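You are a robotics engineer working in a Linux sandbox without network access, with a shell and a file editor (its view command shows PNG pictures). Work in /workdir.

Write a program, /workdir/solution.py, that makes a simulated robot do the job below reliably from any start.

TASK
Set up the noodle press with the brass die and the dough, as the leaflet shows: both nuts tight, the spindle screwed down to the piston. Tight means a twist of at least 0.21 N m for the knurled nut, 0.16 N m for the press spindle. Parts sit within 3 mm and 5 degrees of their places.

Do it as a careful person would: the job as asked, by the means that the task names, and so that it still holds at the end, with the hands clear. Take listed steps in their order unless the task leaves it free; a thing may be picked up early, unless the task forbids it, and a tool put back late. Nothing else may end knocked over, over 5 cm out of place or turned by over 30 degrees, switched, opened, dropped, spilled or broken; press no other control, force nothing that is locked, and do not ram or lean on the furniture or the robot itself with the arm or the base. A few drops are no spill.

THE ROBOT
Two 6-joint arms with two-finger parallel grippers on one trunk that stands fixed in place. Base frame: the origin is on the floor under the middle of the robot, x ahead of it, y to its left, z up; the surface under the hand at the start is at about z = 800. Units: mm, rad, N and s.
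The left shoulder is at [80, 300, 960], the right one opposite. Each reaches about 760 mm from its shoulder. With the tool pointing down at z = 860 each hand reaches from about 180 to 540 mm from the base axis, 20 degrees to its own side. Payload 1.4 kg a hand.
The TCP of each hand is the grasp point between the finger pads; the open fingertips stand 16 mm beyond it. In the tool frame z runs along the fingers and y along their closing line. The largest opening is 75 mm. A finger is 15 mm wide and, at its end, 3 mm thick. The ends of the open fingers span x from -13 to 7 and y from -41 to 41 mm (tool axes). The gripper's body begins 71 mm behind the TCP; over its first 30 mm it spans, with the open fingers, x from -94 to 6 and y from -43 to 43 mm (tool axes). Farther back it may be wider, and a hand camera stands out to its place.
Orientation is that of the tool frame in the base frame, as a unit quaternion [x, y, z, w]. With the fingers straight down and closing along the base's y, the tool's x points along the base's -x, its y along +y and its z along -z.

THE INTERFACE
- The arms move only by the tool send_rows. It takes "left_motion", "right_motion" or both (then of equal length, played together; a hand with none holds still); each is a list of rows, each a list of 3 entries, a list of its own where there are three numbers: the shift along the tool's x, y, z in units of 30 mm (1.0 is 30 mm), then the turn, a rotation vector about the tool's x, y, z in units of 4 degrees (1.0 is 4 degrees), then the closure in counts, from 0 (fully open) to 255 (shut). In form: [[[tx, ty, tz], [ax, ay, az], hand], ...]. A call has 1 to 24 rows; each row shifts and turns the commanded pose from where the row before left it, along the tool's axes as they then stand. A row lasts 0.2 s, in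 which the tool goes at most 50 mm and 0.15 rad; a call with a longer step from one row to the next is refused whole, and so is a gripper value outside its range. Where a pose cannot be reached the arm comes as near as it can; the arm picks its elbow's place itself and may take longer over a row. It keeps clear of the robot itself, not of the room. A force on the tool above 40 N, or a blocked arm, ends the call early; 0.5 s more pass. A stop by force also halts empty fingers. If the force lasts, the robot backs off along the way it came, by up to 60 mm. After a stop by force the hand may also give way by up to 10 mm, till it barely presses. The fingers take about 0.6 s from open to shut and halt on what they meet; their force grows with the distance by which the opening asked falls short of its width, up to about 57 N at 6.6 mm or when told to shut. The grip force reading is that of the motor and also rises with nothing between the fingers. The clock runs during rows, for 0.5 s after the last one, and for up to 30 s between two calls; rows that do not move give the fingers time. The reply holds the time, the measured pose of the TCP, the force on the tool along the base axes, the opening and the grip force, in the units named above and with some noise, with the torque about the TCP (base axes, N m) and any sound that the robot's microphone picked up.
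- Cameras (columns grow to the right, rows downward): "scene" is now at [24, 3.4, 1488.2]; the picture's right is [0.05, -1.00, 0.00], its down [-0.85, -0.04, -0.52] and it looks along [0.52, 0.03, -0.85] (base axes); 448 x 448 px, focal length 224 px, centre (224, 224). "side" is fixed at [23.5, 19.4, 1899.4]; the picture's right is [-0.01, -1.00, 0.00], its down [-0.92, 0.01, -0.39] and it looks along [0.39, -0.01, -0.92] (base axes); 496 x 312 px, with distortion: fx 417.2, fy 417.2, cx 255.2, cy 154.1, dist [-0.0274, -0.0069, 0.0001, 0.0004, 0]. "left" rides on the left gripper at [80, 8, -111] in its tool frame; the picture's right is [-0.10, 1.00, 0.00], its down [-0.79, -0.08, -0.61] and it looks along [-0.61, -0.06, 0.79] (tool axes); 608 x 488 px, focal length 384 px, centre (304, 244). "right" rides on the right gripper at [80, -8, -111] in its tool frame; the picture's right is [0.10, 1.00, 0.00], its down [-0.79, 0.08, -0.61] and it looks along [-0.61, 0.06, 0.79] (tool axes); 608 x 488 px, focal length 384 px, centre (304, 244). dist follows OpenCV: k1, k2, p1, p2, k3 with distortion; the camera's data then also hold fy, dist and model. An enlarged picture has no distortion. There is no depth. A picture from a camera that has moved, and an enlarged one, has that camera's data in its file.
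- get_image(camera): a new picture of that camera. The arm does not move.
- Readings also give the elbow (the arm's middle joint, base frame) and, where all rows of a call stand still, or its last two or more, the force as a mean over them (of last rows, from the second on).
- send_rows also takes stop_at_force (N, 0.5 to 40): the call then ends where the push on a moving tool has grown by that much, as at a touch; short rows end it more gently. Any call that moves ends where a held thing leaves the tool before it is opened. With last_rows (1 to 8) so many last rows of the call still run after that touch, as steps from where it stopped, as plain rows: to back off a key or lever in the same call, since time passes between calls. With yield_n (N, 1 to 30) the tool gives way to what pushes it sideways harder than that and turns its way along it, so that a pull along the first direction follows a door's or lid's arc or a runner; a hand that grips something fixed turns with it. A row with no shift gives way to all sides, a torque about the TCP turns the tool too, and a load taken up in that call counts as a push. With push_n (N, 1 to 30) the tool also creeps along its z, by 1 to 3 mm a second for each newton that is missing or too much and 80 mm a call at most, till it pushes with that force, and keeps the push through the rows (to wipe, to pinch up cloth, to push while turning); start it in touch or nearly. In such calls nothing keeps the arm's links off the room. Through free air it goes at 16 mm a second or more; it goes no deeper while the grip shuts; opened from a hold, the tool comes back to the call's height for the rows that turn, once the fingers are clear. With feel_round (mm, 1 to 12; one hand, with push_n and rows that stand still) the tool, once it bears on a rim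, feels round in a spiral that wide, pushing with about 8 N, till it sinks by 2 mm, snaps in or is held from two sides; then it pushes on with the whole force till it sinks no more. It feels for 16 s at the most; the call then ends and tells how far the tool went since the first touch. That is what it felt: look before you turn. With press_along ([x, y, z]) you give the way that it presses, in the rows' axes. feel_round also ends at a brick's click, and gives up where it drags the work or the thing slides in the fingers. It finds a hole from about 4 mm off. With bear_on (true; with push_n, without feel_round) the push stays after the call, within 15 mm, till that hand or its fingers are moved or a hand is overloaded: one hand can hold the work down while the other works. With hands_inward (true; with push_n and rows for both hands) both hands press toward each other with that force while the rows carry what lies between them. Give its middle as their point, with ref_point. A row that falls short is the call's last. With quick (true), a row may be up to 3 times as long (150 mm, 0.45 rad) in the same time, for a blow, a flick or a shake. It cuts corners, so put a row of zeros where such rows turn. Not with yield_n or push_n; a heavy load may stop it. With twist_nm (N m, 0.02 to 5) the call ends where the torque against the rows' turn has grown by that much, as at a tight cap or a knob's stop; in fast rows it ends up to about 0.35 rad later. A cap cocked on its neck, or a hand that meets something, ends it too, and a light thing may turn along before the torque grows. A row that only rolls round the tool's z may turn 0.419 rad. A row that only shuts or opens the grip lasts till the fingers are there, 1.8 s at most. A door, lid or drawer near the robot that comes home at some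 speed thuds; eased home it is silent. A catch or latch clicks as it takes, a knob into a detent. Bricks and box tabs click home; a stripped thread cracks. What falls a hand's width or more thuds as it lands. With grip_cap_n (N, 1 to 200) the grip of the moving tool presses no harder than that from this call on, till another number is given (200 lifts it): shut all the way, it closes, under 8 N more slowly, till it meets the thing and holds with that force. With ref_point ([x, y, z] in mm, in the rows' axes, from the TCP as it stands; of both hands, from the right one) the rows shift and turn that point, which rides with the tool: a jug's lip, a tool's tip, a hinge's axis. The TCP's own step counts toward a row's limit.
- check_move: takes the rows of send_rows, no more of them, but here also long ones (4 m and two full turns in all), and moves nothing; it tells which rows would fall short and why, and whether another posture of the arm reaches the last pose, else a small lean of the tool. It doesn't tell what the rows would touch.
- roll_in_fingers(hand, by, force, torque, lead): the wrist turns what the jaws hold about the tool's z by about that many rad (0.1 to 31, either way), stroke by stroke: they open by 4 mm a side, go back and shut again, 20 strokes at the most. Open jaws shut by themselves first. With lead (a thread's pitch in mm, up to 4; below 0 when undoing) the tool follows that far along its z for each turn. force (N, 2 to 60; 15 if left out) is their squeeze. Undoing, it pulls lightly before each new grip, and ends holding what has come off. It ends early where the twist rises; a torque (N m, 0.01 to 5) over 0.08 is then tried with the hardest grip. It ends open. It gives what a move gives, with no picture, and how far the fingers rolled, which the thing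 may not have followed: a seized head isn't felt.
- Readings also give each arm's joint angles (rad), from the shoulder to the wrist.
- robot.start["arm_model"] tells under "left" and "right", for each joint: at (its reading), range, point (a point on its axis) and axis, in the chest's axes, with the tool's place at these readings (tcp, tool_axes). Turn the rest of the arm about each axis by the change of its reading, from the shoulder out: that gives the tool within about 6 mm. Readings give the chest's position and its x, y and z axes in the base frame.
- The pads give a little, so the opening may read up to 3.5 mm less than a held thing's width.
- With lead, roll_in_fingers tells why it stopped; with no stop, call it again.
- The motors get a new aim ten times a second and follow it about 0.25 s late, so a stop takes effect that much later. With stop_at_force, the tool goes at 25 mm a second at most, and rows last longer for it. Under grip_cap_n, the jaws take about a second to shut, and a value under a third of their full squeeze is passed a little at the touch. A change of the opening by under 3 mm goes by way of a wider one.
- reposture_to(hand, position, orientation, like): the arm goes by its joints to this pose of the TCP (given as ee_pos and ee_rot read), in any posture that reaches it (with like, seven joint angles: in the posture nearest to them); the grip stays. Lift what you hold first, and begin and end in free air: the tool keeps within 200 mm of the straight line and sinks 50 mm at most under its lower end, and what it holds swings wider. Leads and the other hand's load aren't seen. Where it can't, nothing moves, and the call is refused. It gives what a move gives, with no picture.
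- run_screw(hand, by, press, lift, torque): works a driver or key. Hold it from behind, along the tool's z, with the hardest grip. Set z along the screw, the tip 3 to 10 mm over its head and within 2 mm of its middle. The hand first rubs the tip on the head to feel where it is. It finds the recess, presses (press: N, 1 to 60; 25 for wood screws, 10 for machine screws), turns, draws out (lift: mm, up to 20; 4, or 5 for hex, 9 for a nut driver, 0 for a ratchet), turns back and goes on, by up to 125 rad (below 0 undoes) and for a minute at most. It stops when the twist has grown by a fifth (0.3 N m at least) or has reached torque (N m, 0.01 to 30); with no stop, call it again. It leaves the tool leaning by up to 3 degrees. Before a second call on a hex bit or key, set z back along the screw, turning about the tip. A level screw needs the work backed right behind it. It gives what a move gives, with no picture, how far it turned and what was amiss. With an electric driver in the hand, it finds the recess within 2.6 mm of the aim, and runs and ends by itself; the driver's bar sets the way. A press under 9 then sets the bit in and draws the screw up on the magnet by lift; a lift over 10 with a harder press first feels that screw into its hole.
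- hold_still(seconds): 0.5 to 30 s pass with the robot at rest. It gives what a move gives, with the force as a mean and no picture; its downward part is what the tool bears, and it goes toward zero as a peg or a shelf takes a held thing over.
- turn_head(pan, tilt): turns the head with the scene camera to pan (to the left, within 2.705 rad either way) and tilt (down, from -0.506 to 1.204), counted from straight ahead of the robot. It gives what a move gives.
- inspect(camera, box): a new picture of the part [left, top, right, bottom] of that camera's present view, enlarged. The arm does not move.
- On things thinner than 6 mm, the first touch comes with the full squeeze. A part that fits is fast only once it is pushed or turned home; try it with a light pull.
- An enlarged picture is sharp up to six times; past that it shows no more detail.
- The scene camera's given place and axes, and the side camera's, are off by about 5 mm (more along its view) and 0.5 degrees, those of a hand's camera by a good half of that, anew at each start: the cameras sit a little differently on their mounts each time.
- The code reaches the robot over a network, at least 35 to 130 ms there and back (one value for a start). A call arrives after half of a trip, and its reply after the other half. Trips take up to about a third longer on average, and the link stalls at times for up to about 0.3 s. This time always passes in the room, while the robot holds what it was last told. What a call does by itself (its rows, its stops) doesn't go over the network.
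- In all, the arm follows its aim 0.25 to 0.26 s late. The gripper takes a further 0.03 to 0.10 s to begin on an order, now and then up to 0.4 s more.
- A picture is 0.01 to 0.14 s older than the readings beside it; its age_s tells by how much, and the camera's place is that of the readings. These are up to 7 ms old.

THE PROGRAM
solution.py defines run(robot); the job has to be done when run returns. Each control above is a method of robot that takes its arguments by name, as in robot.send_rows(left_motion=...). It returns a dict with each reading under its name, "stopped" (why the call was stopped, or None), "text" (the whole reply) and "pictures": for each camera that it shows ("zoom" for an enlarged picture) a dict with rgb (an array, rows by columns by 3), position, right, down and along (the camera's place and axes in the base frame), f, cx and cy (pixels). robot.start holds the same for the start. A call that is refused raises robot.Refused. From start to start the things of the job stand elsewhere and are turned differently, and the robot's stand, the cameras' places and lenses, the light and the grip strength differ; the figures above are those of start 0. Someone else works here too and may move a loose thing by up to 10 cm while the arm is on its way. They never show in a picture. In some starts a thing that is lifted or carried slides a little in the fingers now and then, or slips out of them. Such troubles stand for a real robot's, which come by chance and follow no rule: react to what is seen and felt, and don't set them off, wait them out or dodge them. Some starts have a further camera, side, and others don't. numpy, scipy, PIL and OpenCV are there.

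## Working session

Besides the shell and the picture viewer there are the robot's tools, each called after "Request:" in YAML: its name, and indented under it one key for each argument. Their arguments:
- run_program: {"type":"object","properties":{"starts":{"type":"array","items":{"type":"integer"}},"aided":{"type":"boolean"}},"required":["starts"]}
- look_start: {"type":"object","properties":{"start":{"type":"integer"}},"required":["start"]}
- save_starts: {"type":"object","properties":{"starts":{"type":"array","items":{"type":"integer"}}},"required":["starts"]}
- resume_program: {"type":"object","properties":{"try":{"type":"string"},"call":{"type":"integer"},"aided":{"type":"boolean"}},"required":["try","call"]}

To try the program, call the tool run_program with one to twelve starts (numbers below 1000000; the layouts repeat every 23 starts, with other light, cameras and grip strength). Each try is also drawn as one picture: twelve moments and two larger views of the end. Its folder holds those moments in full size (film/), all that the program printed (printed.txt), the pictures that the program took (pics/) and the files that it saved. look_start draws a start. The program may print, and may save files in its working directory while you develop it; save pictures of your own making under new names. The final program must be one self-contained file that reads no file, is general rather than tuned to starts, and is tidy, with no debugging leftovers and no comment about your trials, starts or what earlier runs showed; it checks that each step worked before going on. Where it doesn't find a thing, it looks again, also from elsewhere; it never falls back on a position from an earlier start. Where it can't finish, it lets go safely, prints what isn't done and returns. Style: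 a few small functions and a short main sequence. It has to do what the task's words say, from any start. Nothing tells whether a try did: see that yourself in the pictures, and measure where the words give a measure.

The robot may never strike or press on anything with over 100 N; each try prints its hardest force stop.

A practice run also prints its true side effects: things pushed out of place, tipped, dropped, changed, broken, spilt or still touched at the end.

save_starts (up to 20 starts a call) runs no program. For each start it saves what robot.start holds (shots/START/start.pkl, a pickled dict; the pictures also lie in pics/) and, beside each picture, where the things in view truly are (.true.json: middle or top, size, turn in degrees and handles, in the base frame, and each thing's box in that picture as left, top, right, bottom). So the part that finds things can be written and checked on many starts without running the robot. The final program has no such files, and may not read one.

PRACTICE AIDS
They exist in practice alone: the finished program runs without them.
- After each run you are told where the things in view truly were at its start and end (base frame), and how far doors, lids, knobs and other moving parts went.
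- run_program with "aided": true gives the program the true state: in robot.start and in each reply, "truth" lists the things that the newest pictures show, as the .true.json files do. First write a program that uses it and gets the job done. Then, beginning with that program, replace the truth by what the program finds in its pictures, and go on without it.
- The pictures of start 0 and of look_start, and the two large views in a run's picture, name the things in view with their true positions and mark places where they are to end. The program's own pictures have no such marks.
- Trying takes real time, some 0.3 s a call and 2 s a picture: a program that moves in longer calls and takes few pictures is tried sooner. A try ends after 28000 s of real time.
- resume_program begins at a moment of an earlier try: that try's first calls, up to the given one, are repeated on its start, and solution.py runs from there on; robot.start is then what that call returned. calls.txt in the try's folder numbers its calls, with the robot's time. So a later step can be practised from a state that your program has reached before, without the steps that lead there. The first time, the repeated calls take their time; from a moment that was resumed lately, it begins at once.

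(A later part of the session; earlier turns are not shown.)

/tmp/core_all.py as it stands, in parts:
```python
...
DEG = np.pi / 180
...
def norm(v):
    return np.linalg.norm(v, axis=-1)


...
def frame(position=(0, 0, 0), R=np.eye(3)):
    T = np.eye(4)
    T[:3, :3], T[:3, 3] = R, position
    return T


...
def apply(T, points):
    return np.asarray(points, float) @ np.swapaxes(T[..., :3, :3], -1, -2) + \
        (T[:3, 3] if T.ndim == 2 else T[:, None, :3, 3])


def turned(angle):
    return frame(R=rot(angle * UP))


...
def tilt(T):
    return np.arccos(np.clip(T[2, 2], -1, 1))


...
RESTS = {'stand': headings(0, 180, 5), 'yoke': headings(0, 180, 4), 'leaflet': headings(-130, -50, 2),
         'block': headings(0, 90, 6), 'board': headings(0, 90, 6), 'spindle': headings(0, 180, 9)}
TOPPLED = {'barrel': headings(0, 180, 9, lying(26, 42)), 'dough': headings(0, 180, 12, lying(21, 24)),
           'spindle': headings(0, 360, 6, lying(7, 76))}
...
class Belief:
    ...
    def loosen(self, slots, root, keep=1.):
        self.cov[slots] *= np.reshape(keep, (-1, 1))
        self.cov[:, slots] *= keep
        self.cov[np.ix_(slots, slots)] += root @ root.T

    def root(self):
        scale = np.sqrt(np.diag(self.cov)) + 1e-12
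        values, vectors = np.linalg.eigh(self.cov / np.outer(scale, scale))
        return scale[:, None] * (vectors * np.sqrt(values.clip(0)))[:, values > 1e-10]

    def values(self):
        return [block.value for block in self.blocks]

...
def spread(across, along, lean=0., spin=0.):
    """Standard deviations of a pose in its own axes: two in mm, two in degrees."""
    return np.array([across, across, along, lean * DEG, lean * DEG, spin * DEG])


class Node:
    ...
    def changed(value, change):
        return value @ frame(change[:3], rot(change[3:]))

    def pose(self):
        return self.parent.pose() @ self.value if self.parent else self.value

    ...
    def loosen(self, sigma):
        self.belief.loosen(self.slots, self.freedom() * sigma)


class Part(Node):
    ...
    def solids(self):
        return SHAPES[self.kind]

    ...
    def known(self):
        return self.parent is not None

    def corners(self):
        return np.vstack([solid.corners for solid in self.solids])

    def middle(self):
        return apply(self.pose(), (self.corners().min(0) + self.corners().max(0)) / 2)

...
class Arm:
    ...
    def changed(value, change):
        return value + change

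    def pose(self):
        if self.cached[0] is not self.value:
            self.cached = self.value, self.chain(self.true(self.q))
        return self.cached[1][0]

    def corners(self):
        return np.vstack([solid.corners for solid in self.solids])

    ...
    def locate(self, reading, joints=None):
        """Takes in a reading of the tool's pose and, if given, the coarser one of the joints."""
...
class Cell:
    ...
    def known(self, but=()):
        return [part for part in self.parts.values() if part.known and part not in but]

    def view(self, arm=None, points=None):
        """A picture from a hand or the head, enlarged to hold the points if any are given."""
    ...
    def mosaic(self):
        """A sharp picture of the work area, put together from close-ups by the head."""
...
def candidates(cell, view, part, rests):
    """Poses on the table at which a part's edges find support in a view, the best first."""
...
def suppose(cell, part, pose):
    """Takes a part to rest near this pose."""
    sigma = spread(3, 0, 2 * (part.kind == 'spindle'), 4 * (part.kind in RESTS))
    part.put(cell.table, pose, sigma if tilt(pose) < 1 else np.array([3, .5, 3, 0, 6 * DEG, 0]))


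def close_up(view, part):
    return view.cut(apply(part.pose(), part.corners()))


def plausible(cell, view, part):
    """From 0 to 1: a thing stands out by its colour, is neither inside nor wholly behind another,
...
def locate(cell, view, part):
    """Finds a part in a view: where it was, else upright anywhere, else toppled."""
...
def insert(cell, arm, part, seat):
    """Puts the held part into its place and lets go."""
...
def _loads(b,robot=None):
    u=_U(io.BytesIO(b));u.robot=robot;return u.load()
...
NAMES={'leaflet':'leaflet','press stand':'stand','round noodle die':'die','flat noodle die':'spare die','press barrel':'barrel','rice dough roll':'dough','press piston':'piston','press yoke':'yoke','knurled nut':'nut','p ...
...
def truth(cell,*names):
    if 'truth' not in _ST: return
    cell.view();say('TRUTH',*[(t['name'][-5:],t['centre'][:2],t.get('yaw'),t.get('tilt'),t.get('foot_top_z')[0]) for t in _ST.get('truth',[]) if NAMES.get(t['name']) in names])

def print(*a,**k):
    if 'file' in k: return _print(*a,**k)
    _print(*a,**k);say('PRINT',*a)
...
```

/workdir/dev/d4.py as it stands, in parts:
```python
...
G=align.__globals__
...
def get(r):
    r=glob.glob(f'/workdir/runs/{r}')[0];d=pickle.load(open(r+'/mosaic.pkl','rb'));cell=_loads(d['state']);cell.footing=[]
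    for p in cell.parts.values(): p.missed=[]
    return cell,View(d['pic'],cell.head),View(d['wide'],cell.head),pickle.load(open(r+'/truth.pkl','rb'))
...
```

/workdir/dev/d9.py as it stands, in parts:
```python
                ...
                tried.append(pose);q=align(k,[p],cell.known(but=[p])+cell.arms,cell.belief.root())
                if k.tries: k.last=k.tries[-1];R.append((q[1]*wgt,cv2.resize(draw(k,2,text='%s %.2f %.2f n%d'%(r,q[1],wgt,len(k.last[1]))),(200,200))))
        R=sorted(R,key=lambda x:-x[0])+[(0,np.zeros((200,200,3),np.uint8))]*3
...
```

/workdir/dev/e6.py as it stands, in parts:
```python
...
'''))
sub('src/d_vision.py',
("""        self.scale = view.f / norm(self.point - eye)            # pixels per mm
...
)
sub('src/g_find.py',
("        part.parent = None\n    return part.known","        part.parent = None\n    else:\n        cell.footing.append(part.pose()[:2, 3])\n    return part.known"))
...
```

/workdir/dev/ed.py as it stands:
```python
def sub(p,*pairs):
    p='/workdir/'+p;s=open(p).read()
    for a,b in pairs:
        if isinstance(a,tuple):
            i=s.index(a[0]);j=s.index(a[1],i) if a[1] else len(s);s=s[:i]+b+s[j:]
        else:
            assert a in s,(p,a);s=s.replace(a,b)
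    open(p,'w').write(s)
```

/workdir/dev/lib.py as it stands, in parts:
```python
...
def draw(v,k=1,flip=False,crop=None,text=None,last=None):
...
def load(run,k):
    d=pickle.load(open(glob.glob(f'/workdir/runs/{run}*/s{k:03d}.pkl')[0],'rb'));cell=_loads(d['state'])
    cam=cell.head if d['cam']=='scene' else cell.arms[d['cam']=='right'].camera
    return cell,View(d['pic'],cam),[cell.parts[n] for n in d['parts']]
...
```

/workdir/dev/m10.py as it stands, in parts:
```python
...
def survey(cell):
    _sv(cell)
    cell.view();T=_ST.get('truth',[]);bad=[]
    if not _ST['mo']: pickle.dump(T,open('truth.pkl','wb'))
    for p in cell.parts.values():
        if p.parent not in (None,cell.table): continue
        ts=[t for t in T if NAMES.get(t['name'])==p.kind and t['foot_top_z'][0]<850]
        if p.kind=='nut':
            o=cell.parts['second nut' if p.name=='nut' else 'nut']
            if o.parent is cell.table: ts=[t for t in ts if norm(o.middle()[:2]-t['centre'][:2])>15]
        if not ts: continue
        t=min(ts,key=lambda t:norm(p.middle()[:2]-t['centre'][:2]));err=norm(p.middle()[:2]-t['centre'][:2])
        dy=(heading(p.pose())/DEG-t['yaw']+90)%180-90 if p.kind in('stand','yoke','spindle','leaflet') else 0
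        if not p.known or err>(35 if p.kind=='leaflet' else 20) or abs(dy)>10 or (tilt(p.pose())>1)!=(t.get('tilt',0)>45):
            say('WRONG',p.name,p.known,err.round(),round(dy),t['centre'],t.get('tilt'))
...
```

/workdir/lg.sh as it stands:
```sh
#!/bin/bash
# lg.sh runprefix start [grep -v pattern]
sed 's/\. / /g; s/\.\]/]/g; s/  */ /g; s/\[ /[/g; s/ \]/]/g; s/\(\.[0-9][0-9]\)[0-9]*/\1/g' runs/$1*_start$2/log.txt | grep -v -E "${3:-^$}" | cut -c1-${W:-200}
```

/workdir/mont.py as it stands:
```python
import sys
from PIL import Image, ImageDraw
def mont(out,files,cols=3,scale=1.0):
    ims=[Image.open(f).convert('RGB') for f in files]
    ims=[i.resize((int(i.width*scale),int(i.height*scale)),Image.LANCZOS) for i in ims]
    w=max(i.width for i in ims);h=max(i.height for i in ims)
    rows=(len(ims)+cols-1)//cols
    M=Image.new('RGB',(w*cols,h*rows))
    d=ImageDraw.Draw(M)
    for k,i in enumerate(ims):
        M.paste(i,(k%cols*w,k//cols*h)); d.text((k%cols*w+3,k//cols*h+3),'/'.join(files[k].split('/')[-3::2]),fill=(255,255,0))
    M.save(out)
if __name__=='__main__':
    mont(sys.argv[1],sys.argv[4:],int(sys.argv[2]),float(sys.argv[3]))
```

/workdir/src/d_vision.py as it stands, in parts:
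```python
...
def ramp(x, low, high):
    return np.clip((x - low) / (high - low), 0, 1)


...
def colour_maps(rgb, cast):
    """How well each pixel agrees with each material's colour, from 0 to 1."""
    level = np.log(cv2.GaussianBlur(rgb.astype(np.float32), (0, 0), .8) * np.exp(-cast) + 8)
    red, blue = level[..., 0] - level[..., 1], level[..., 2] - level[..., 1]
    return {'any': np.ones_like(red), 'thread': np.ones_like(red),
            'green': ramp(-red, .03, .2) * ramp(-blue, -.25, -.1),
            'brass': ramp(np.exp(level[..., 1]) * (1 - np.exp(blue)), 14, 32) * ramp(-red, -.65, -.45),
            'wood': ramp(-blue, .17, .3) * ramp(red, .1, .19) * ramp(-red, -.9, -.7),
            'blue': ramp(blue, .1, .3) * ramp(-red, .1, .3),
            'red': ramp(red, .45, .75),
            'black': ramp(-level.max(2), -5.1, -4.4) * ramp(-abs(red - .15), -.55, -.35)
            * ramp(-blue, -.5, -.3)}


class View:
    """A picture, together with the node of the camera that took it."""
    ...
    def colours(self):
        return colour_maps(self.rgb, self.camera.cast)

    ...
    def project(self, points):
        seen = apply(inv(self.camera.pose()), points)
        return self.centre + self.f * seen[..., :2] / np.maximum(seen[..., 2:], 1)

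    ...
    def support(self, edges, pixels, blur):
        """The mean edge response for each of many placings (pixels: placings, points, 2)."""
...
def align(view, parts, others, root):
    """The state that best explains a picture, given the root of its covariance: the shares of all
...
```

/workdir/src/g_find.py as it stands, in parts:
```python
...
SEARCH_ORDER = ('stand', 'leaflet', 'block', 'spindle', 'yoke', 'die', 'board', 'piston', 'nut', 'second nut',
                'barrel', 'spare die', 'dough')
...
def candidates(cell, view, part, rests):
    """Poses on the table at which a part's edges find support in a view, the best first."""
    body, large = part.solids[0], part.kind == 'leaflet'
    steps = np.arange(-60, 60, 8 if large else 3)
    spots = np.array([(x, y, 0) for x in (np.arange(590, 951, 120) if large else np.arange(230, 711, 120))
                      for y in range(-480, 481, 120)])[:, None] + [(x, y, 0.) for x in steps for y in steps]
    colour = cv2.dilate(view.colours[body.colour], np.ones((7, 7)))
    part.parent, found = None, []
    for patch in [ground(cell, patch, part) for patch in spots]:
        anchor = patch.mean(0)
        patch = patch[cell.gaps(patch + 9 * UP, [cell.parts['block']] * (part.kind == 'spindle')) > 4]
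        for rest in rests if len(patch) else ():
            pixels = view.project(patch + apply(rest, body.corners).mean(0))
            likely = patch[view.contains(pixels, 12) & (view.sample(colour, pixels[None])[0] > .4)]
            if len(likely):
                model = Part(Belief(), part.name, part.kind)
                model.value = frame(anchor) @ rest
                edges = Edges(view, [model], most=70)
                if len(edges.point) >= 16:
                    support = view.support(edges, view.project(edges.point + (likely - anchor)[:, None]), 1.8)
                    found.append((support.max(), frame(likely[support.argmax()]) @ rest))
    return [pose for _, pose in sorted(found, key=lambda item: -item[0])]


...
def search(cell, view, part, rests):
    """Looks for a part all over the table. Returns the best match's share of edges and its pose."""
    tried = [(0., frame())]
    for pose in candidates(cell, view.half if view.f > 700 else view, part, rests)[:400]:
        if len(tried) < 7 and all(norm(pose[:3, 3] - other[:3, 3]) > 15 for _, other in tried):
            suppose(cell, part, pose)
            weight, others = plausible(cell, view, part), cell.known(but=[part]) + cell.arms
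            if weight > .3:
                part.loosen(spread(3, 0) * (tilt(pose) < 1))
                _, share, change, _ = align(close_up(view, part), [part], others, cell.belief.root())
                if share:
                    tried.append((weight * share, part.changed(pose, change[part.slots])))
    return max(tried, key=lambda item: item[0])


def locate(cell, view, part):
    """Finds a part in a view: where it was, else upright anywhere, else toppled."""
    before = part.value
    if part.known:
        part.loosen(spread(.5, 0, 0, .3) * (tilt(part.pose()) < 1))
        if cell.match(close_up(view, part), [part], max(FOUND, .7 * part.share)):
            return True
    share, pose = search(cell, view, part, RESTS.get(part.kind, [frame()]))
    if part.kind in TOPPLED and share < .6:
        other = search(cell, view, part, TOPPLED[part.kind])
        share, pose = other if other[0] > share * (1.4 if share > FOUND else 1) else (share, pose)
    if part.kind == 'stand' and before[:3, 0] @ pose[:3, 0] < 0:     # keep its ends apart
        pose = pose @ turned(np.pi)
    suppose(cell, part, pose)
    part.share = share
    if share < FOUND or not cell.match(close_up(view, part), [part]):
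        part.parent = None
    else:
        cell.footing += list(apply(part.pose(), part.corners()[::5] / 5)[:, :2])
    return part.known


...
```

```bash
cd /workdir; for s in 47 48 52 54 58 60 61 62 63 64; do echo "== $s"; W=110 ./lg.sh 023 $s | awk '/CHECKPOINT spindle/{p=1} /STROKES/{if(p)exit} p' | grep -E "PLAN|line_up|HOVER|TRUTH|rise|swing" | sed 's/^ *[0-9]* #[0-9]* *//; s/line_up/L/; s/(.indle., //' | tr '\n' '|'; echo; done; awk '$1>=644 && $1<=700' runs/023_start49/joints.txt | awk '{printf "%s aim",$1; for(i=3;i<=8;i++) printf " %.3f",$i; printf " q"; for(i=9;i<=14;i++) printf " %.3f",$i; printf " F %s %s %s\n",$15,$16,$17}' | head -42
```

```text
== 47
PLAN spindle 0.70 right 52 |L 8 2.0 -> 0.8|L 9 2.0 -> 1.8|HOVER [-0.9 -0.9 207.3] tilt 0.3|TRUTH [439.0, 107.0], -28.0, 1, 1009.0)|rise -23.0 did -16.8 [-0.8 -2.2 0.1]|swing 10 did -29 M 0.10 |rise 20.0 did 3.2 [4.8 5.8 0.3]|L 8 2.7 -> 0.5|L 9 3.1 -> 1.4|L 5 2.1 -> 0.7|HOVER [-1.6 -1.6 213.4] tilt 1.8|TRUTH [437.0, 105.0], -28.0, 1, 1012.0)|rise -29.1 did -23.3 [-2.3 -3.1 1.2]|swing 10 did -29 M 0.08 |rise 20.0 did 3.2 [3.6 5.6 -0.2]|
== 48
PLAN spindle 0.79 right 41 |L 1 2.1 -> 1.0|L 1 2.9 -> 1.5|L 8 8.0 -> 0.4|L 2 2.2 -> 0.4|HOVER [-4 4.2 242.2] tilt 8.1|TRUTH [438.0, -31.0], -33.0, 8, 1042.0)|rise -57.9 did -52.8 [-2.7 -0.6 1.4]|swing 10 did -29 M 0.13 |rise 20.0 did 2.2 [5.4 3.6 -1.5]|
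== 52
PLAN spindle 0.85 right 35 |L 1 2.5 -> 0.5|L 7 3.9 -> 0.7|L 6 1.7 -> 0.9|L 3 3.6 -> 0.2|HOVER [1.1 -3.9 226.2] tilt 4.8|TRUTH [433.0, -62.0], -41.0, 4, 1026.0)|rise -41.9 did -35.7 [-3.7 -2 1.1]|swing 10 did -30 M 0.08 |rise 20.0 did 1.7 [6.1 3.9 -1.6]|
== 54
PLAN spindle 0.81 right 35 |L 1 2.0 -> 0.5|L 9 3.6 -> 1.0|HOVER [-2.1 -1.3 212.2] tilt 2.0|TRUTH [428.0, -32.0], -29.0, 1, 1012.0)|rise -27.9 did -20.8 [-3.1 -3.7 0.8]|swing 10 did -6 M 0.02 STOP|rise 20.0 did 1.4 [3.8 2.2 -6.5]|
== 58
PLAN spindle 0.61 right 52 |L 1 2.0 -> 0.6|L 5 3.5 -> 0.8|L 3 2.7 -> 0.4|HOVER [-1.4 0.4 208.1] tilt 1.5|TRUTH [503.0, 47.0], -33.0, 2, 1009.0)|rise -23.8 did -17.2 [-2.7 -0.6 -0.2]|swing 10 did -30 M 0.10 |rise 20.0 did 1.8 [6.1 4.2 -2.7]|
== 60
PLAN spindle 0.50 right 68 |L 1 4.4 -> 1.2|L 9 6.8 -> 1.1|L 6 4.6 -> 0.9|L 9 2.8 -> 1.8|L 3 2.6 -> 0.5|HOVER [-1.3 -1.1 196.3] tilt 2.5|TRUTH [536.0, 96.0], -19.0, 2, 996.0)|rise -12.0 did -5.2 [-5.6 -3.8 -0.2]|swing 10 did -29 M 0.10 |rise 20.0 did 1.7 [2.9 3.4 -2.9]|
== 61
PLAN spindle 0.84 right 35 |L 1 2.0 -> 0.3|L 3 2.7 -> 0.7|L 3 3.7 -> 0.6|L 1 2.2 -> 0.6|L 6 3.4 -> 0.9|HOVER [-12.9 -4.1 260.4] tilt 5.4|TRUTH [434.0, -102.0], -46.0, 8, 1062.0)|rise -76.1 did -69.9 [-4.7 -2.2 1.4]|swing 10 did -29 M 0.08 |rise 20.0 did 18.1 [2.2 0 -0.4]|L 1 1.7 -> 0.5|L 9 2.3 -> 2.0|L 9 2.8 -> 3.7|L 9 1.9 -> 3.4|HOVER [-2.8 0.3 193.8] tilt 2.0|TRUTH [445.0, -94.0], -33.0, 5, 995.0)|rise -9.5 did -4.8 [-4.2 -0.6 0.4]|swing 10 did -30 M 0.02 |rise 20.0 did 19.4 [1.5 1.1 -0.4]|L 7 2.2 -> 0.9|L 6 2.2 -> 0.4|L 9 1.6 -> 1.7|L 7 1.6 -> 0.8|HOVER [-1.5 -0.7 193.1] tilt 1.5|TRUTH [449.0, -95.0], -32.0, 0, 993.0)|rise -8.8 did -1.8 [-3.7 -1.5 1]|swing 10 did -29 M 0.08 |rise 20.0 did 1.8 [2.8 2.6 -4.1]|
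== 62
PLAN spindle 0.76 right 46 |L 1 2.9 -> 0.6|L 9 1.5 -> 1.7|L 4 3.2 -> 0.7|L 1 1.6 -> 0.5|HOVER [-0.7 -0.3 198.7] tilt 1.5|TRUTH [447.0, 49.0], -30.0, 1, 999.0)|rise -14.4 did -7.9 [0.1 -1 3.4]|swing 10 did -30 M 0.08 |rise 20.0 did 2.0 [3.2 2.7 -3.9]|
== 63
PLAN spindle 0.79 right 41 |L 1 2.7 -> 1.2|L 1 6.8 -> 1.6|L 7 2.0 -> 0.9|L 5 1.6 -> 0.7|L 9 2.8 -> 3.4|L 6 3.2 -> 0.7|HOVER [-0.3 1.2 201.1] tilt 0.7|TRUTH [469.0, -12.0], -38.0, 1, 1002.0)|rise -16.8 did -10.3 [-0.9 -0.5 2]|swing 10 did -29 M 0.09 |rise 20.0 did 2.2 [4.4 4.1 -4]|
== 64
PLAN spindle 0.70 right 52 |L 2 4.2 -> 1.7|L 5 8.1 -> 0.8|L 6 4.9 -> 0.8|HOVER [-7.8 2.8 254.9] tilt 6.3|TRUTH [456.0, 54.0], -35.0, 6, 1055.0)|rise -70.6 did -64.7 [-4.4 -3.6 1.3]|swing 10 did -30 M 0.12 |rise 20.0 did 4.4 [7.7 6.7 -1]|
647 aim 0.533 0.195 1.253 1.065 1.310 -0.340 q 0.528 0.197 1.248 1.054 1.293 -0.344 F 1.5 -0.5 0.3
648 aim 0.529 0.195 1.270 1.052 1.301 -0.335 q 0.526 0.197 1.263 1.046 1.288 -0.349 F -0.4 -1.1 0.0
649 aim 0.528 0.195 1.279 1.042 1.297 -0.339 q 0.523 0.197 1.279 1.030 1.285 -0.354 F 1.6 0.0 0.0
650 aim 0.527 0.195 1.288 1.034 1.293 -0.351 q 0.525 0.196 1.288 1.019 1.279 -0.354 F 0.4 0.7 1.5
651 aim 0.525 0.194 1.294 1.030 1.278 -0.351 q 0.524 0.196 1.288 1.019 1.276 -0.354 F 0.2 -0.8 1.3
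652 aim 0.524 0.194 1.296 1.030 1.275 -0.351 q 0.520 0.197 1.286 1.016 1.269 -0.351 F 0.6 -0.1 0.2
653 aim 0.520 0.194 1.298 1.015 1.288 -0.341 q 0.521 0.196 1.291 1.012 1.269 -0.358 F 2.0 -0.5 2.6
654 aim 0.523 0.193 1.302 1.028 1.289 -0.354 q 0.516 0.196 1.290 1.014 1.264 -0.358 F 2.1 1.0 3.4
655 aim 0.523 0.193 1.303 1.030 1.289 -0.346 q 0.516 0.195 1.292 1.013 1.262 -0.363 F 2.2 1.2 4.5
659 aim 0.501 0.193 1.365 0.969 1.237 -0.363 q 0.490 0.171 1.337 0.974 1.208 -0.372 F 0.9 -1.6 8.4
660 aim 0.492 0.175 1.399 0.942 1.212 -0.382 q 0.481 0.152 1.372 0.943 1.185 -0.384 F 1.3 -2.0 9.1
661 aim 0.487 0.161 1.425 0.923 1.200 -0.393 q 0.472 0.140 1.393 0.925 1.164 -0.396 F 1.8 -0.8 8.1
665 aim 0.461 0.154 1.498 0.854 1.141 -0.428 q 0.449 0.113 1.456 0.859 1.098 -0.428 F -1.5 -3.1 11.4
666 aim 0.446 0.128 1.557 0.824 1.107 -0.456 q 0.435 0.090 1.504 0.809 1.052 -0.452 F -0.9 -1.1 11.3
667 aim 0.434 0.105 1.593 0.805 1.087 -0.474 q 0.428 0.070 1.545 0.766 1.026 -0.466 F 0.5 -1.9 12.1
668 aim 0.426 0.085 1.619 0.796 1.080 -0.479 q 0.418 0.054 1.573 0.740 1.002 -0.476 F 0.5 -0.3 10.7
669 aim 0.420 0.069 1.635 0.794 1.070 -0.486 q 0.415 0.043 1.589 0.728 0.995 -0.487 F 1.5 0.7 10.8
670 aim 0.417 0.058 1.643 0.799 1.065 -0.495 q 0.412 0.033 1.604 0.716 0.991 -0.487 F 0.2 0.0 8.3
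671 aim 0.415 0.048 1.650 0.802 1.064 -0.496 q 0.412 0.033 1.600 0.723 0.995 -0.487 F 1.9 0.4 9.1
672 aim 0.413 0.048 1.649 0.806 1.065 -0.496 q 0.414 0.019 1.620 0.705 0.997 -0.487 F 2.1 0.9 9.3
673 aim 0.413 0.034 1.656 0.793 1.069 -0.480 q 0.413 0.019 1.618 0.707 0.998 -0.489 F 3.0 1.9 7.1
677 aim 0.453 0.033 1.577 0.839 1.127 -0.462 q 0.447 0.021 1.569 0.827 1.110 -0.482 F 0.4 -0.6 0.2
678 aim 0.476 0.036 1.515 0.871 1.155 -0.446 q 0.468 0.021 1.508 0.859 1.133 -0.464 F 0.6 -0.2 0.0
679 aim 0.482 0.036 1.474 0.882 1.140 -0.435 q 0.469 0.025 1.458 0.873 1.134 -0.457 F -0.7 -1.2 0.4
680 aim 0.486 0.040 1.452 0.892 1.140 -0.434 q 0.477 0.026 1.451 0.877 1.133 -0.452 F 0.6 -0.4 -0.1
681 aim 0.479 0.041 1.442 0.892 1.167 -0.431 q 0.477 0.031 1.442 0.876 1.150 -0.445 F 0.2 -0.3 0.2
682 aim 0.489 0.046 1.437 0.891 1.171 -0.424 q 0.482 0.033 1.430 0.876 1.155 -0.440 F -0.6 -0.7 -0.8
683 aim 0.484 0.047 1.433 0.872 1.172 -0.420 q 0.481 0.033 1.431 0.878 1.155 -0.438 F -0.2 -0.6 1.2
684 aim 0.490 0.048 1.431 0.892 1.171 -0.438 q 0.479 0.036 1.418 0.887 1.147 -0.438 F -0.3 -0.2 -0.6
685 aim 0.490 0.051 1.412 0.895 1.149 -0.439 q 0.483 0.036 1.418 0.878 1.147 -0.438 F -1.2 -0.6 -0.4
690 aim 0.486 0.178 1.412 0.872 1.151 -0.439 q 0.486 0.129 1.425 0.872 1.147 -0.438 F -3.9 -3.0 3.0
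691 aim 0.620 0.045 1.569 0.688 1.606 0.073 q 0.612 0.034 1.551 0.722 1.585 0.051 F -0.5 -0.7 5.4
692 aim 0.613 -0.014 1.545 0.717 1.587 0.050 q 0.613 0.015 1.547 0.726 1.585 0.051 F 1.4 0.5 0.5
696 aim 0.460 -0.022 1.620 0.672 1.114 -0.409 q 0.472 -0.002 1.612 0.708 1.185 -0.312 F -1.2 4.3 1.5
700 aim 0.484 0.008 1.607 0.708 1.202 -0.319 q 0.475 -0.002 1.611 0.709 1.182 -0.309 F 0.1 0.0 -1.3
```

```bash
cd /workdir; W=330 ./lg.sh 023 65 | grep -E "SURVEY" | head -3;  W=330 ./lg.sh 023 52 | grep -E "SURVEY" | head -6; python3 - <<'E'
import cv2,numpy as np
a=[cv2.imread(f'runs/023_start{s}/mosaic0.jpg') for s in (65,52)]
cv2.imwrite('v/a.png',np.vstack([cv2.resize(i,(1300,int(i.shape[0]*1300/i.shape[1])),interpolation=cv2.INTER_AREA) for i in a]))
E
```

```text
 16 #18 SURVEY 70s stand 64 [368 -20] leaflet 59 [724 76] block 55 [369 -193] spindle 24 [660 400] spindle 32 [605 505] yoke 71 [251 12] die 67 [247 291] board 77 [407 267] piston 63 [406 166] nut 76 [513 -100] second nut 73 [376 -296] barrel 83 [501 200] spare die 66 [297 162] dough 75 [544 46] unknown []
 84 #36 SURVEY 17s spindle 33 [518 426] spindle 44 [659 455] unknown []
 208 #104 SURVEY 19s spindle 21 [685 406] spindle 34 [605 472] unknown []
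 16 #18 SURVEY 74s stand 72 [441 -55] leaflet 67 [700 45] block 70 [563 -287] spindle 65 [563 -286] yoke 68 [326 -374] die 64 [525 126] board 57 [409 212] piston 70 [491 215] nut 80 [531 -203] second nut 80 [530 -203] barrel 88 [420 101] spare die 70 [298 108] dough 26 [518 342] dough 36 [408 78] unknown []
 141 #70 SURVEY 21s dough 27 [520 339] dough 33 [409 78] unknown []
 226 #117 SURVEY 21s dough 29 [531 -15] dough 28 [521 -13] unknown ['dough']
 297 #138 SURVEY 21s dough 28 [532 -15] dough 27 [521 -13] unknown ['dough']
 357 #157 SURVEY 21s dough 29 [532 -15] dough 28 [521 -13] unknown ['dough']
 451 #204 SURVEY 4s unknown []
```

View /workdir/v/a.png

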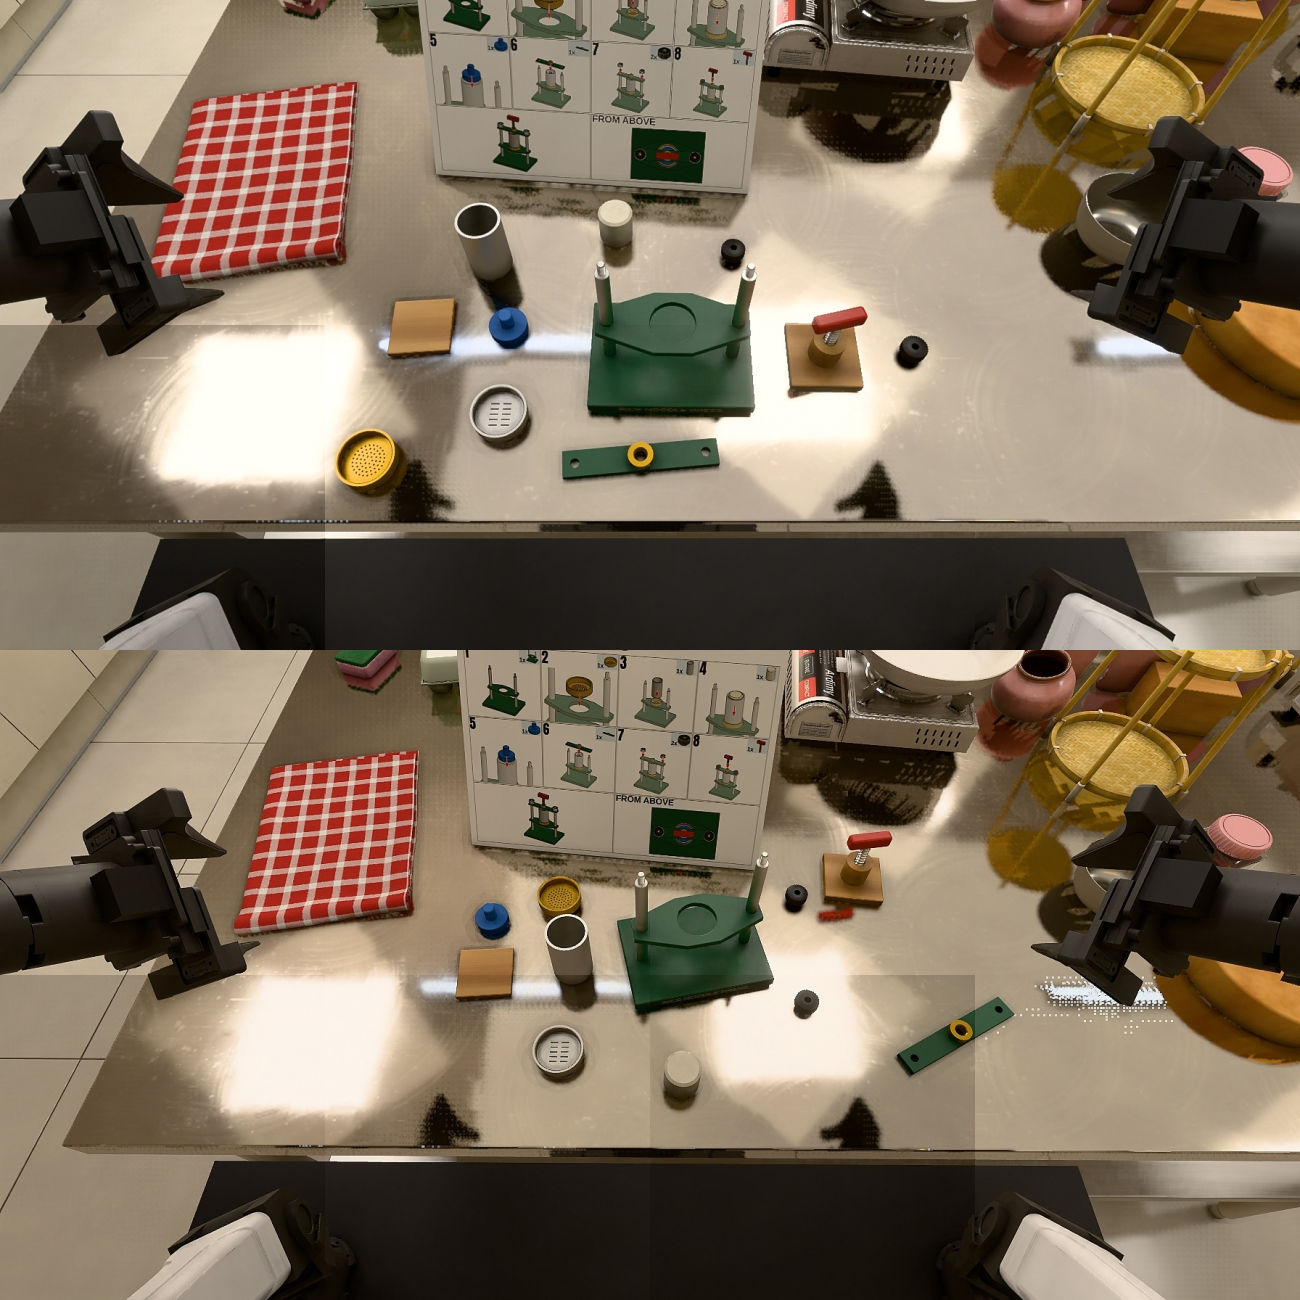

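```bash
cd /workdir/dev; cat > d10.py <<'E'
from d4 import *
ims=[]
for a in sys.argv[1:]:
    r,n=a.split(':');cell,v,w,T=get(r);G['search']=G['_search']
    locate(cell,v,cell.parts['stand']);d=cell.parts['stand'].pose()[:3,3]-(*T[0]['centre'][:2],800)
    if n=='spindle': locate(cell,v,cell.parts['block'])
    p=cell.parts[n];t=[t for t in T if NAMES.get(t['name'])==p.kind][0];P=frame(d+(*t['centre'][:2],t['foot_top_z'][0]))@turned(t['yaw']*DEG)
    C=candidates(cell,v.half,p,RESTS.get(p.kind,[frame()]))
    builtins.print(a,P[:3,3].round(),len(C),[(i,c[:3,3].round()) for i,c in enumerate(C) if norm(c[:2,3]-P[:2,3])<15][:3])
    suppose(cell,p,P);k=close_up(v,p);wgt=plausible(cell,v,p);q=align(k,[p],cell.known(but=[p]),cell.belief.root());k.last=k.tries[-1]
    ims+=[cv2.resize(draw(k,3,text='%.2f %.2f'%(q[1],wgt)),(260,260)),cv2.resize(np.uint8(255*k.colours[p.solids[0].colour])[...,None].repeat(3,2),(260,260))]
    c=v.project(apply(p.pose(),p.solids[0].corners.mean(0))).round().astype(int);builtins.print(v.rgb[c[1]-4:c[1]+5:4,c[0]],cell.head.cast)
cv2.imwrite('/workdir/v/a.png',np.hstack(ims))
E
python3 d10.py 023_start65:spindle 023_start52:dough 023_start52:nut
```

```text
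023_start65:spindle [ 370. -193.  812.] 260 [(12, array([ 371., -195.,  812.])), (36, array([ 371., -195.,  812.])), (51, array([ 368., -195.,  812.]))]
[[191  93  81]
 [193  89  78]
 [135  37  18]] [ 0.07  0.   -0.12]
023_start52:dough [267. -37. 800.] 45 []
[[189 172 144]
 [186 171 144]
 [186 170 143]] [ 0.1   0.   -0.16]
023_start52:nut [ 368. -195.  800.] 42 [(3, array([ 362., -192.,  800.]))]
[[46 36 24]
 [43 34 22]
 [74 66 57]] [ 0.1   0.   -0.16]
```

View /workdir/v/a.png

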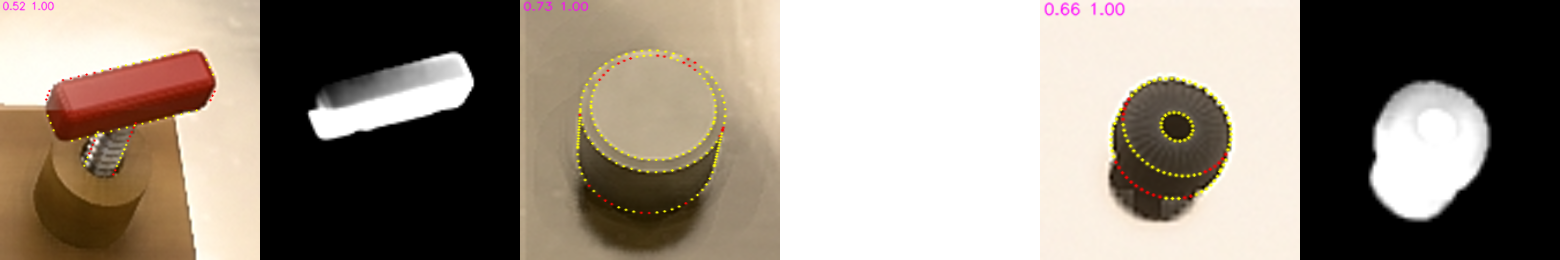

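```bash
cd /workdir; python3 - <<'E'
import sys;sys.path.insert(0,'dev')
from ed import sub
sub('src/d_vision.py',("'red': ramp(red, .45, .75)","'red': ramp(red, .38, .6)"))
sub('src/g_find.py',
("""                    found.append((support.max(), frame(likely[support.argmax()]) @ rest))
""","""                    for _ in range(1 if len(rests) > 1 else 4):
                        best = likely[support.argmax()]
                        found.append((support.max(), frame(best) @ rest))
                        support[norm(likely - best) < 15] = 0
"""),
(("    tried = [(0., frame())]","def locate"),'''    best, tried, others = (0., frame()), [], cell.known(but=[part]) + cell.arms
    for pose in candidates(cell, view.half if view.f > 700 else view, part, rests)[:600]:
        if len(tried) == 30 or (len(tried) > 2 and best[0] > .5):
            break
        if all(norm(pose[:3, 3] - other) > 12 for other in tried):
            suppose(cell, part, pose)
            if plausible(cell, view, part) > .3:
                tried.append(pose[:3, 3])
                part.loosen(spread(3, 0) * (tilt(pose) < 1))
                _, share, change, _ = align(close_up(view, part), [part], others, cell.belief.root())
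                if share > best[0]:
                    part.value = part.changed(part.value, change[part.slots])
                    best = max(best, (share * plausible(cell, view, part), part.pose()), key=lambda item: item[0])
    return best


'''),
("    if part.kind in TOPPLED and share < .6:","    if part.kind in TOPPLED and share < .5:"))
E
cd dev; cat > d4.py <<'E'
from lib import *
import builtins
G=align.__globals__
def get(r):
    r=glob.glob(f'/workdir/runs/{r}')[0];d=pickle.load(open(r+'/mosaic.pkl','rb'));cell=_loads(d['state']);cell.footing=[]
    for p in cell.parts.values(): p.missed=[]
    return cell,View(d['pic'],cell.head),View(d['wide'],cell.head),pickle.load(open(r+'/truth.pkl','rb'))
def run_one(r):
    cell,v,w,T=get(r);out=[];t0=time.time();log={};_al=align;_se=G['_search']
    def al(v,p,*a):
        x=_al(v,p,*a);log.setdefault(p[0].name,[]).append((x[1],p[0].middle()));return x
    def se(*a):
        G['align']=al;x=_se(*a);G['align']=_al;return x
    G['search']=se;cell.mosaic=lambda:v;cell.view=lambda:w;cell.park=lambda a:0
    G['_survey'](cell)
    for n in SEARCH_ORDER:
        p=cell.parts[n];ts=[t['centre'][:2] for t in T if NAMES.get(t['name'])==p.kind]
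        if not ts or (p.kind=='nut' and len(ts)<2): out.append('%s?%d'%(n[:3],p.share*100));continue
        err=lambda P:min([norm(P[:2]-t) for t in ts]+[999])<(45 if n=='leaflet' else 27)
        rank=[i for i,(q,P) in enumerate(log[n]) if err(P) and q>.4]+[-1]
        out.append('%s%s%d'%(n[:3],' ' if p.known and err(p.middle()) else '!!' if p.known else '??',p.share*100)+('r%d'%rank[0] if rank[0] else ''))
    builtins.print(r[-2:],'%.0fs'%(time.time()-t0),*out,'nuts %d'%norm(cell.parts['nut'].middle()-cell.parts['second nut'].middle()),flush=True)
if __name__=='__main__':
    for r in sys.argv[1:]: run_one(r)
E
(OMP_NUM_THREADS=1 OPENBLAS_NUM_THREADS=1 timeout 1500 python3 d4.py 023_start{65,47,48,49,54,58} > /tmp/d4a.txt 2>&1 &) ; (OMP_NUM_THREADS=1 OPENBLAS_NUM_THREADS=1 timeout 1500 python3 d4.py 023_start{52,60,61,62,63,64} > /tmp/d4b.txt 2>&1 &); cd ..; for s in 54 65; do W=150 ./lg.sh 023 $s | grep -B12 -m1 "no free way" ; done; W=150 ./lg.sh 023 60 | grep -B14 -A3 -m1 "cannot reach"
```

```text
 9 #6 CHECKPOINT die_6
 16 #18 SURVEY 69s stand 60 [432 -32] leaflet 56 [678 -18] block 60 [478 -293] spindle 59 [479 -293] spindle 49 [754 446] yoke 70 [303 -231] die 68 [2
 16 #19 PLAN die 0.79 right 46 0.71 right 28 [420 -180 800]
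 68 #21 fit 0 l f383 stand q 0.77 own 0.77 z 1.2 [-1.3 1.7 3.8]
 74 #23 fit 1 r f383 stand q 0.66 own 0.66 z 1.3 [9.1 -0.6 0.7]
 76 #24 grip 75 -> 74.9 0.1 F [-1.5 -1.4 -3.5]
 81 #26 fit 2 r f383 die q 0.47 own 0.47 z 1.6 [-2.1 10.6 3.2]
 81 #26 PRINT trouble: the right hand finds no free way
 9 #6 CHECKPOINT die_6
 16 #18 SURVEY 70s stand 64 [368 -20] leaflet 59 [724 76] block 55 [369 -193] spindle 24 [660 400] spindle 32 [605 505] yoke 71 [251 12] die 67 [247 2
 16 #19 WRONG spindle True 727.0 -8 [371.0, -200.0, 854.0] 0
 16 #19 PLAN die 0.81 right 41 0.71 right 28 [480 -180 800]
 68 #21 fit 0 l f383 stand q 0.58 own 0.58 z 1.3 [-1.1 -10.6 -15.7]
 74 #23 fit 1 r f383 stand q 0.66 own 0.66 z 2.2 [0.9 2.2 -0.7]
 76 #24 grip 75 -> 75.1 0.1 F [-1.1 -1.7 -2.7]
 76 #24 PRINT trouble: the right hand finds no free way
 498 #310 PLAN nut 0.37 left 46 
 498 #311 fit 97 r f383 stand+ q 0.65 own 0.74 z 0.8 [0 -0 -0.1] [0 -0 -0.1]
 510 #312 grip 59.5 -> 59.8 0.1 F [1.6 -0.7 1.5]
 515 #314 fit 98 l f383 nut q 0.39 own 0.39 z 1.7 [1.8 2.7 0.9]
 520 #316 fit 99 l f383 nut q 0.39 own 0.39 z 1.4 [-1.1 1.6 1.5]
 532 #322 line_up 6 2.8 -> 0.6
 532 #323 fit 100 l f383 nut q 0.39 own 0.39 z 2.1 [1.5 -0.9 -1.7]
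 537 #325 lower 2 [-0.2 -4.9 -1]
 537 #326 fit 101 l f383 nut q 0.47 own 0.47 z 1.0 [0.8 1.2 0]
 543 #329 line_up 3 5.3 -> 1.2
 547 #332 lower 3 [0.2 -0.5 0.7]
 547 #333 fit 102 l f383 nut q 0.42 own 0.42 z 0.7 [0.7 0.6 0.3]
 549 #334 grip 33.5 -> 33.6 0.1 F [-0.5 1.2 0.5]
 550 #335 grip 0 -> 27.6 60.0 F [-1.3 1.3 -0.3]
 550 #335 PRINT trouble: the left hand cannot reach
 552 #336 ASIDE nut
 560 #339 fit 103 l f383 nut q 0.49 own 0.49 z 0.6 [-0.1 -0.1 0.1]
 563 #341 rise -14.2 did -9.7 [-0.5 1.5 3.5]
```

```bash
cd /workdir; for s in 47 49; do W=150 ./lg.sh 023 $s | grep -B9 -A7 -m1 "force on the tool" ; echo; done; n=$(grep -m1 "force on the tool" runs/023_start47/log.txt | sed 's/.*#\([0-9]*\) .*/\1/'); grep -m1 "force on the tool" runs/023_start47/calls.txt | cut -c1-400; awk -v n=$n '$1>=n-12 && $1<=n+6' runs/023_start47/joints.txt | awk '{printf "%s lag",$1; for(i=3;i<=8;i++) printf " %.3f",$i-$(i+6); printf " q"; for(i=9;i<=14;i++) printf " %.2f",$i; printf " F %s %s %s M %s %s %s\n",$15,$16,$17,$18,$19,$20}'
```

```text
 1222 #614 grip 48.5 -> 48.6 0.1 F [-4.7 0.2 -2]
 1222 #614 level 183.03
 1226 #616 fit 206 l f383 second nut+ q 0.51 own 0.38 z 0.8 [0.1 -0.3 -0.3] [0 -0.2 -0.5]
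 1226 #617 fit 207 r f2333 second nut+ q 0.57 own 0.53 z 0.7 [-0.1 -0 0] [-0 -0 -0]
 1226 #617 lower 0 [0 -0.8 0.2]
 1231 #618 grip 0 -> 27.8 58.7 F [-3.5 3.9 0.2]
 1236 #619 swing 16 did -109 M 0.07 
 1237 #620 grip 48.5 -> 48.5 0.1 F [-2.7 0.1 -1.4]
 1237 #620 level 182.62
 1238 #621 STOP stopped in row 3 (left hand): the force on the tool passed its limit a
 1238 #623 fit 208 l f383 second nut+ q 0.52 own 0.48 z 2.8 [-0.2 -0.6 1.3] [0.2 -0.8 1.3]
 1238 #624 fit 209 r f2309 second nut+ q 0.57 own 0.49 z 1.1 [-0.1 0 -0] [-0 0 0.1]
 1246 #627 lower 3 [-4.6 -3.3 3.7]
 1247 #628 grip 0 -> 27.5 58.9 F [1.4 1.2 2.9]
 1257 #630 swing 32 did -1 M 0.06 
 1258 #631 grip 48.5 -> 48.4 0.0 F [-5.2 0.4 -2.2]
 1258 #631 level 182.62

 1085 #557 grip 48.5 -> 48.5 0.0 F [-1.8 -3.3 -2]
 1085 #557 level 183.88
 1090 #559 fit 187 r f383 second nut+ q 0.56 own 0.54 z 0.6 [-0 -0.1 -0.3] [-0 -0.2 -0.4]
 1090 #560 fit 188 l f2243 second nut+ q 0.58 own 0.51 z 0.8 [-0 -0.1 -0.3] [0 -0 -0]
 1090 #560 lower 0 [0.7 -0.4 -0.2]
 1094 #561 grip 0 -> 27.6 53.9 F [-3.7 -0.6 -0.1]
 1099 #562 swing 18 did -119 M 0.07 
 1100 #563 grip 48.5 -> 48.2 0.0 F [-1.1 -3.4 -1.7]
 1100 #563 level 183.47
 1102 #564 STOP stopped in row 3 (right hand): the force on the tool passed its limit 
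 1102 #566 fit 189 r f383 second nut+ q 0.49 own 0.51 z 5.1 [1.7 1.7 -2.8] [2.4 1.4 -2.7]
 1102 #567 fit 190 l f2229 second nut+ q 0.59 own 0.55 z 1.1 [-0.3 0.2 -0.1] [-0 -0 -0]
 1107 #569 lower 2 [1.3 -2.4 -0.8]
 1109 #570 grip 0 -> 27.6 54.1 F [-1.4 -2.4 0.2]
 1117 #572 swing 18 did -2 M 0.06 
 1118 #573 grip 48.5 -> 48.6 0.0 F [-1 -3.4 -1]
 1118 #573 level 183.50

609 lag 0.006 0.004 -0.001 0.017 0.017 0.018 q 0.57 0.61 0.99 1.13 2.20 0.95 F -1.9 2.3 -1.8 M -0.08 0.02 -0.06
612 lag 0.005 0.001 0.005 0.006 0.011 0.012 q 0.57 0.61 0.99 1.14 2.21 0.95 F -3.9 5.1 0.2 M -0.08 -0.17 -0.07
613 lag -0.007 0.015 -0.022 0.039 -0.032 -0.034 q 0.28 0.62 0.97 1.16 0.96 -1.00 F -3.0 0.1 -0.7 M 0.18 0.25 0.08
614 lag -0.006 0.014 -0.018 0.026 -0.015 -0.024 q 0.28 0.62 0.97 1.18 0.95 -1.01 F -4.7 0.2 -2.0 M -0.01 -0.02 0.07
615 lag 0.004 0.007 -0.005 0.017 0.015 0.016 q 0.57 0.60 1.01 1.13 2.20 0.95 F -3.0 3.8 -2.2 M -0.04 0.04 -0.04
618 lag 0.003 0.003 0.005 0.004 0.011 0.007 q 0.57 0.60 1.00 1.14 2.21 0.96 F -3.5 3.9 0.2 M -0.14 -0.11 -0.06
619 lag -0.006 0.012 -0.012 0.029 -0.035 -0.036 q 0.28 0.62 0.96 1.17 0.97 -1.00 F -4.5 0.2 -1.0 M 0.07 0.15 0.07
620 lag -0.007 0.010 -0.007 0.024 -0.021 -0.026 q 0.28 0.63 0.96 1.18 0.95 -1.01 F -2.7 0.1 -1.4 M 0.01 -0.02 0.03
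622 lag 0.001 -0.011 0.008 -0.003 -0.000 0.003 q 0.28 0.62 1.00 1.14 0.95 -0.97 F -0.4 -0.1 -1.1 M 0.0 -0.01 0.0
625 lag -0.000 -0.036 0.011 -0.002 -0.002 0.001 q 0.28 0.59 1.00 1.14 0.95 -0.97 F 4.4 0.1 1.6 M 0.01 0.0 -0.02
626 lag -0.000 0.021 0.005 -0.002 -0.000 0.001 q 0.28 0.59 1.00 1.14 0.95 -0.97 F -1.1 0.5 0.1 M -0.02 0.0 -0.01
627 lag 0.001 0.023 0.004 -0.002 -0.000 0.004 q 0.28 0.59 1.00 1.14 0.95 -0.97 F 0.4 0.4 1.2 M 0.04 0.0 0.03
```

```bash
cd /workdir; ls runs/023_start47 | grep -v -E "^f[0-9]|^ck_" ; sed -n '619,624p' runs/023_start47/calls.txt | cut -c1-400; sed -n '562,566p' runs/023_start49/calls.txt | cut -c1-300; cat /tmp/d4a.txt /tmp/d4b.txt; python3 mont.py v/a.png 3 .8 runs/023_start47/f206.jpg runs/023_start47/f208.jpg runs/023_start47/f209.jpg runs/023_start49/f187.jpg runs/023_start49/f189.jpg runs/023_start49/f190.jpg
```

```text
calls.txt
film
film.png
joints.txt
log.txt
mosaic.pkl
mosaic0.jpg
mosaic1.jpg
mosaic2.jpg
mosaic3.jpg
mosaic4.jpg
mosaic5.jpg
mosaic6.jpg
mosaic7.jpg
pics
printed.txt
solution.py
truth.pkl
619 1235.6 s send_rows
620 1236.6 s send_rows
621 1237.7 s send_rows
622 1238.5 s reposture_to
623 1238.6 s get_image
624 1240.2 s inspect
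562 1099.1 s send_rows
563 1100.3 s send_rows
564 1101.5 s send_rows
565 1102.3 s reposture_to
566 1102.4 s get_image
```

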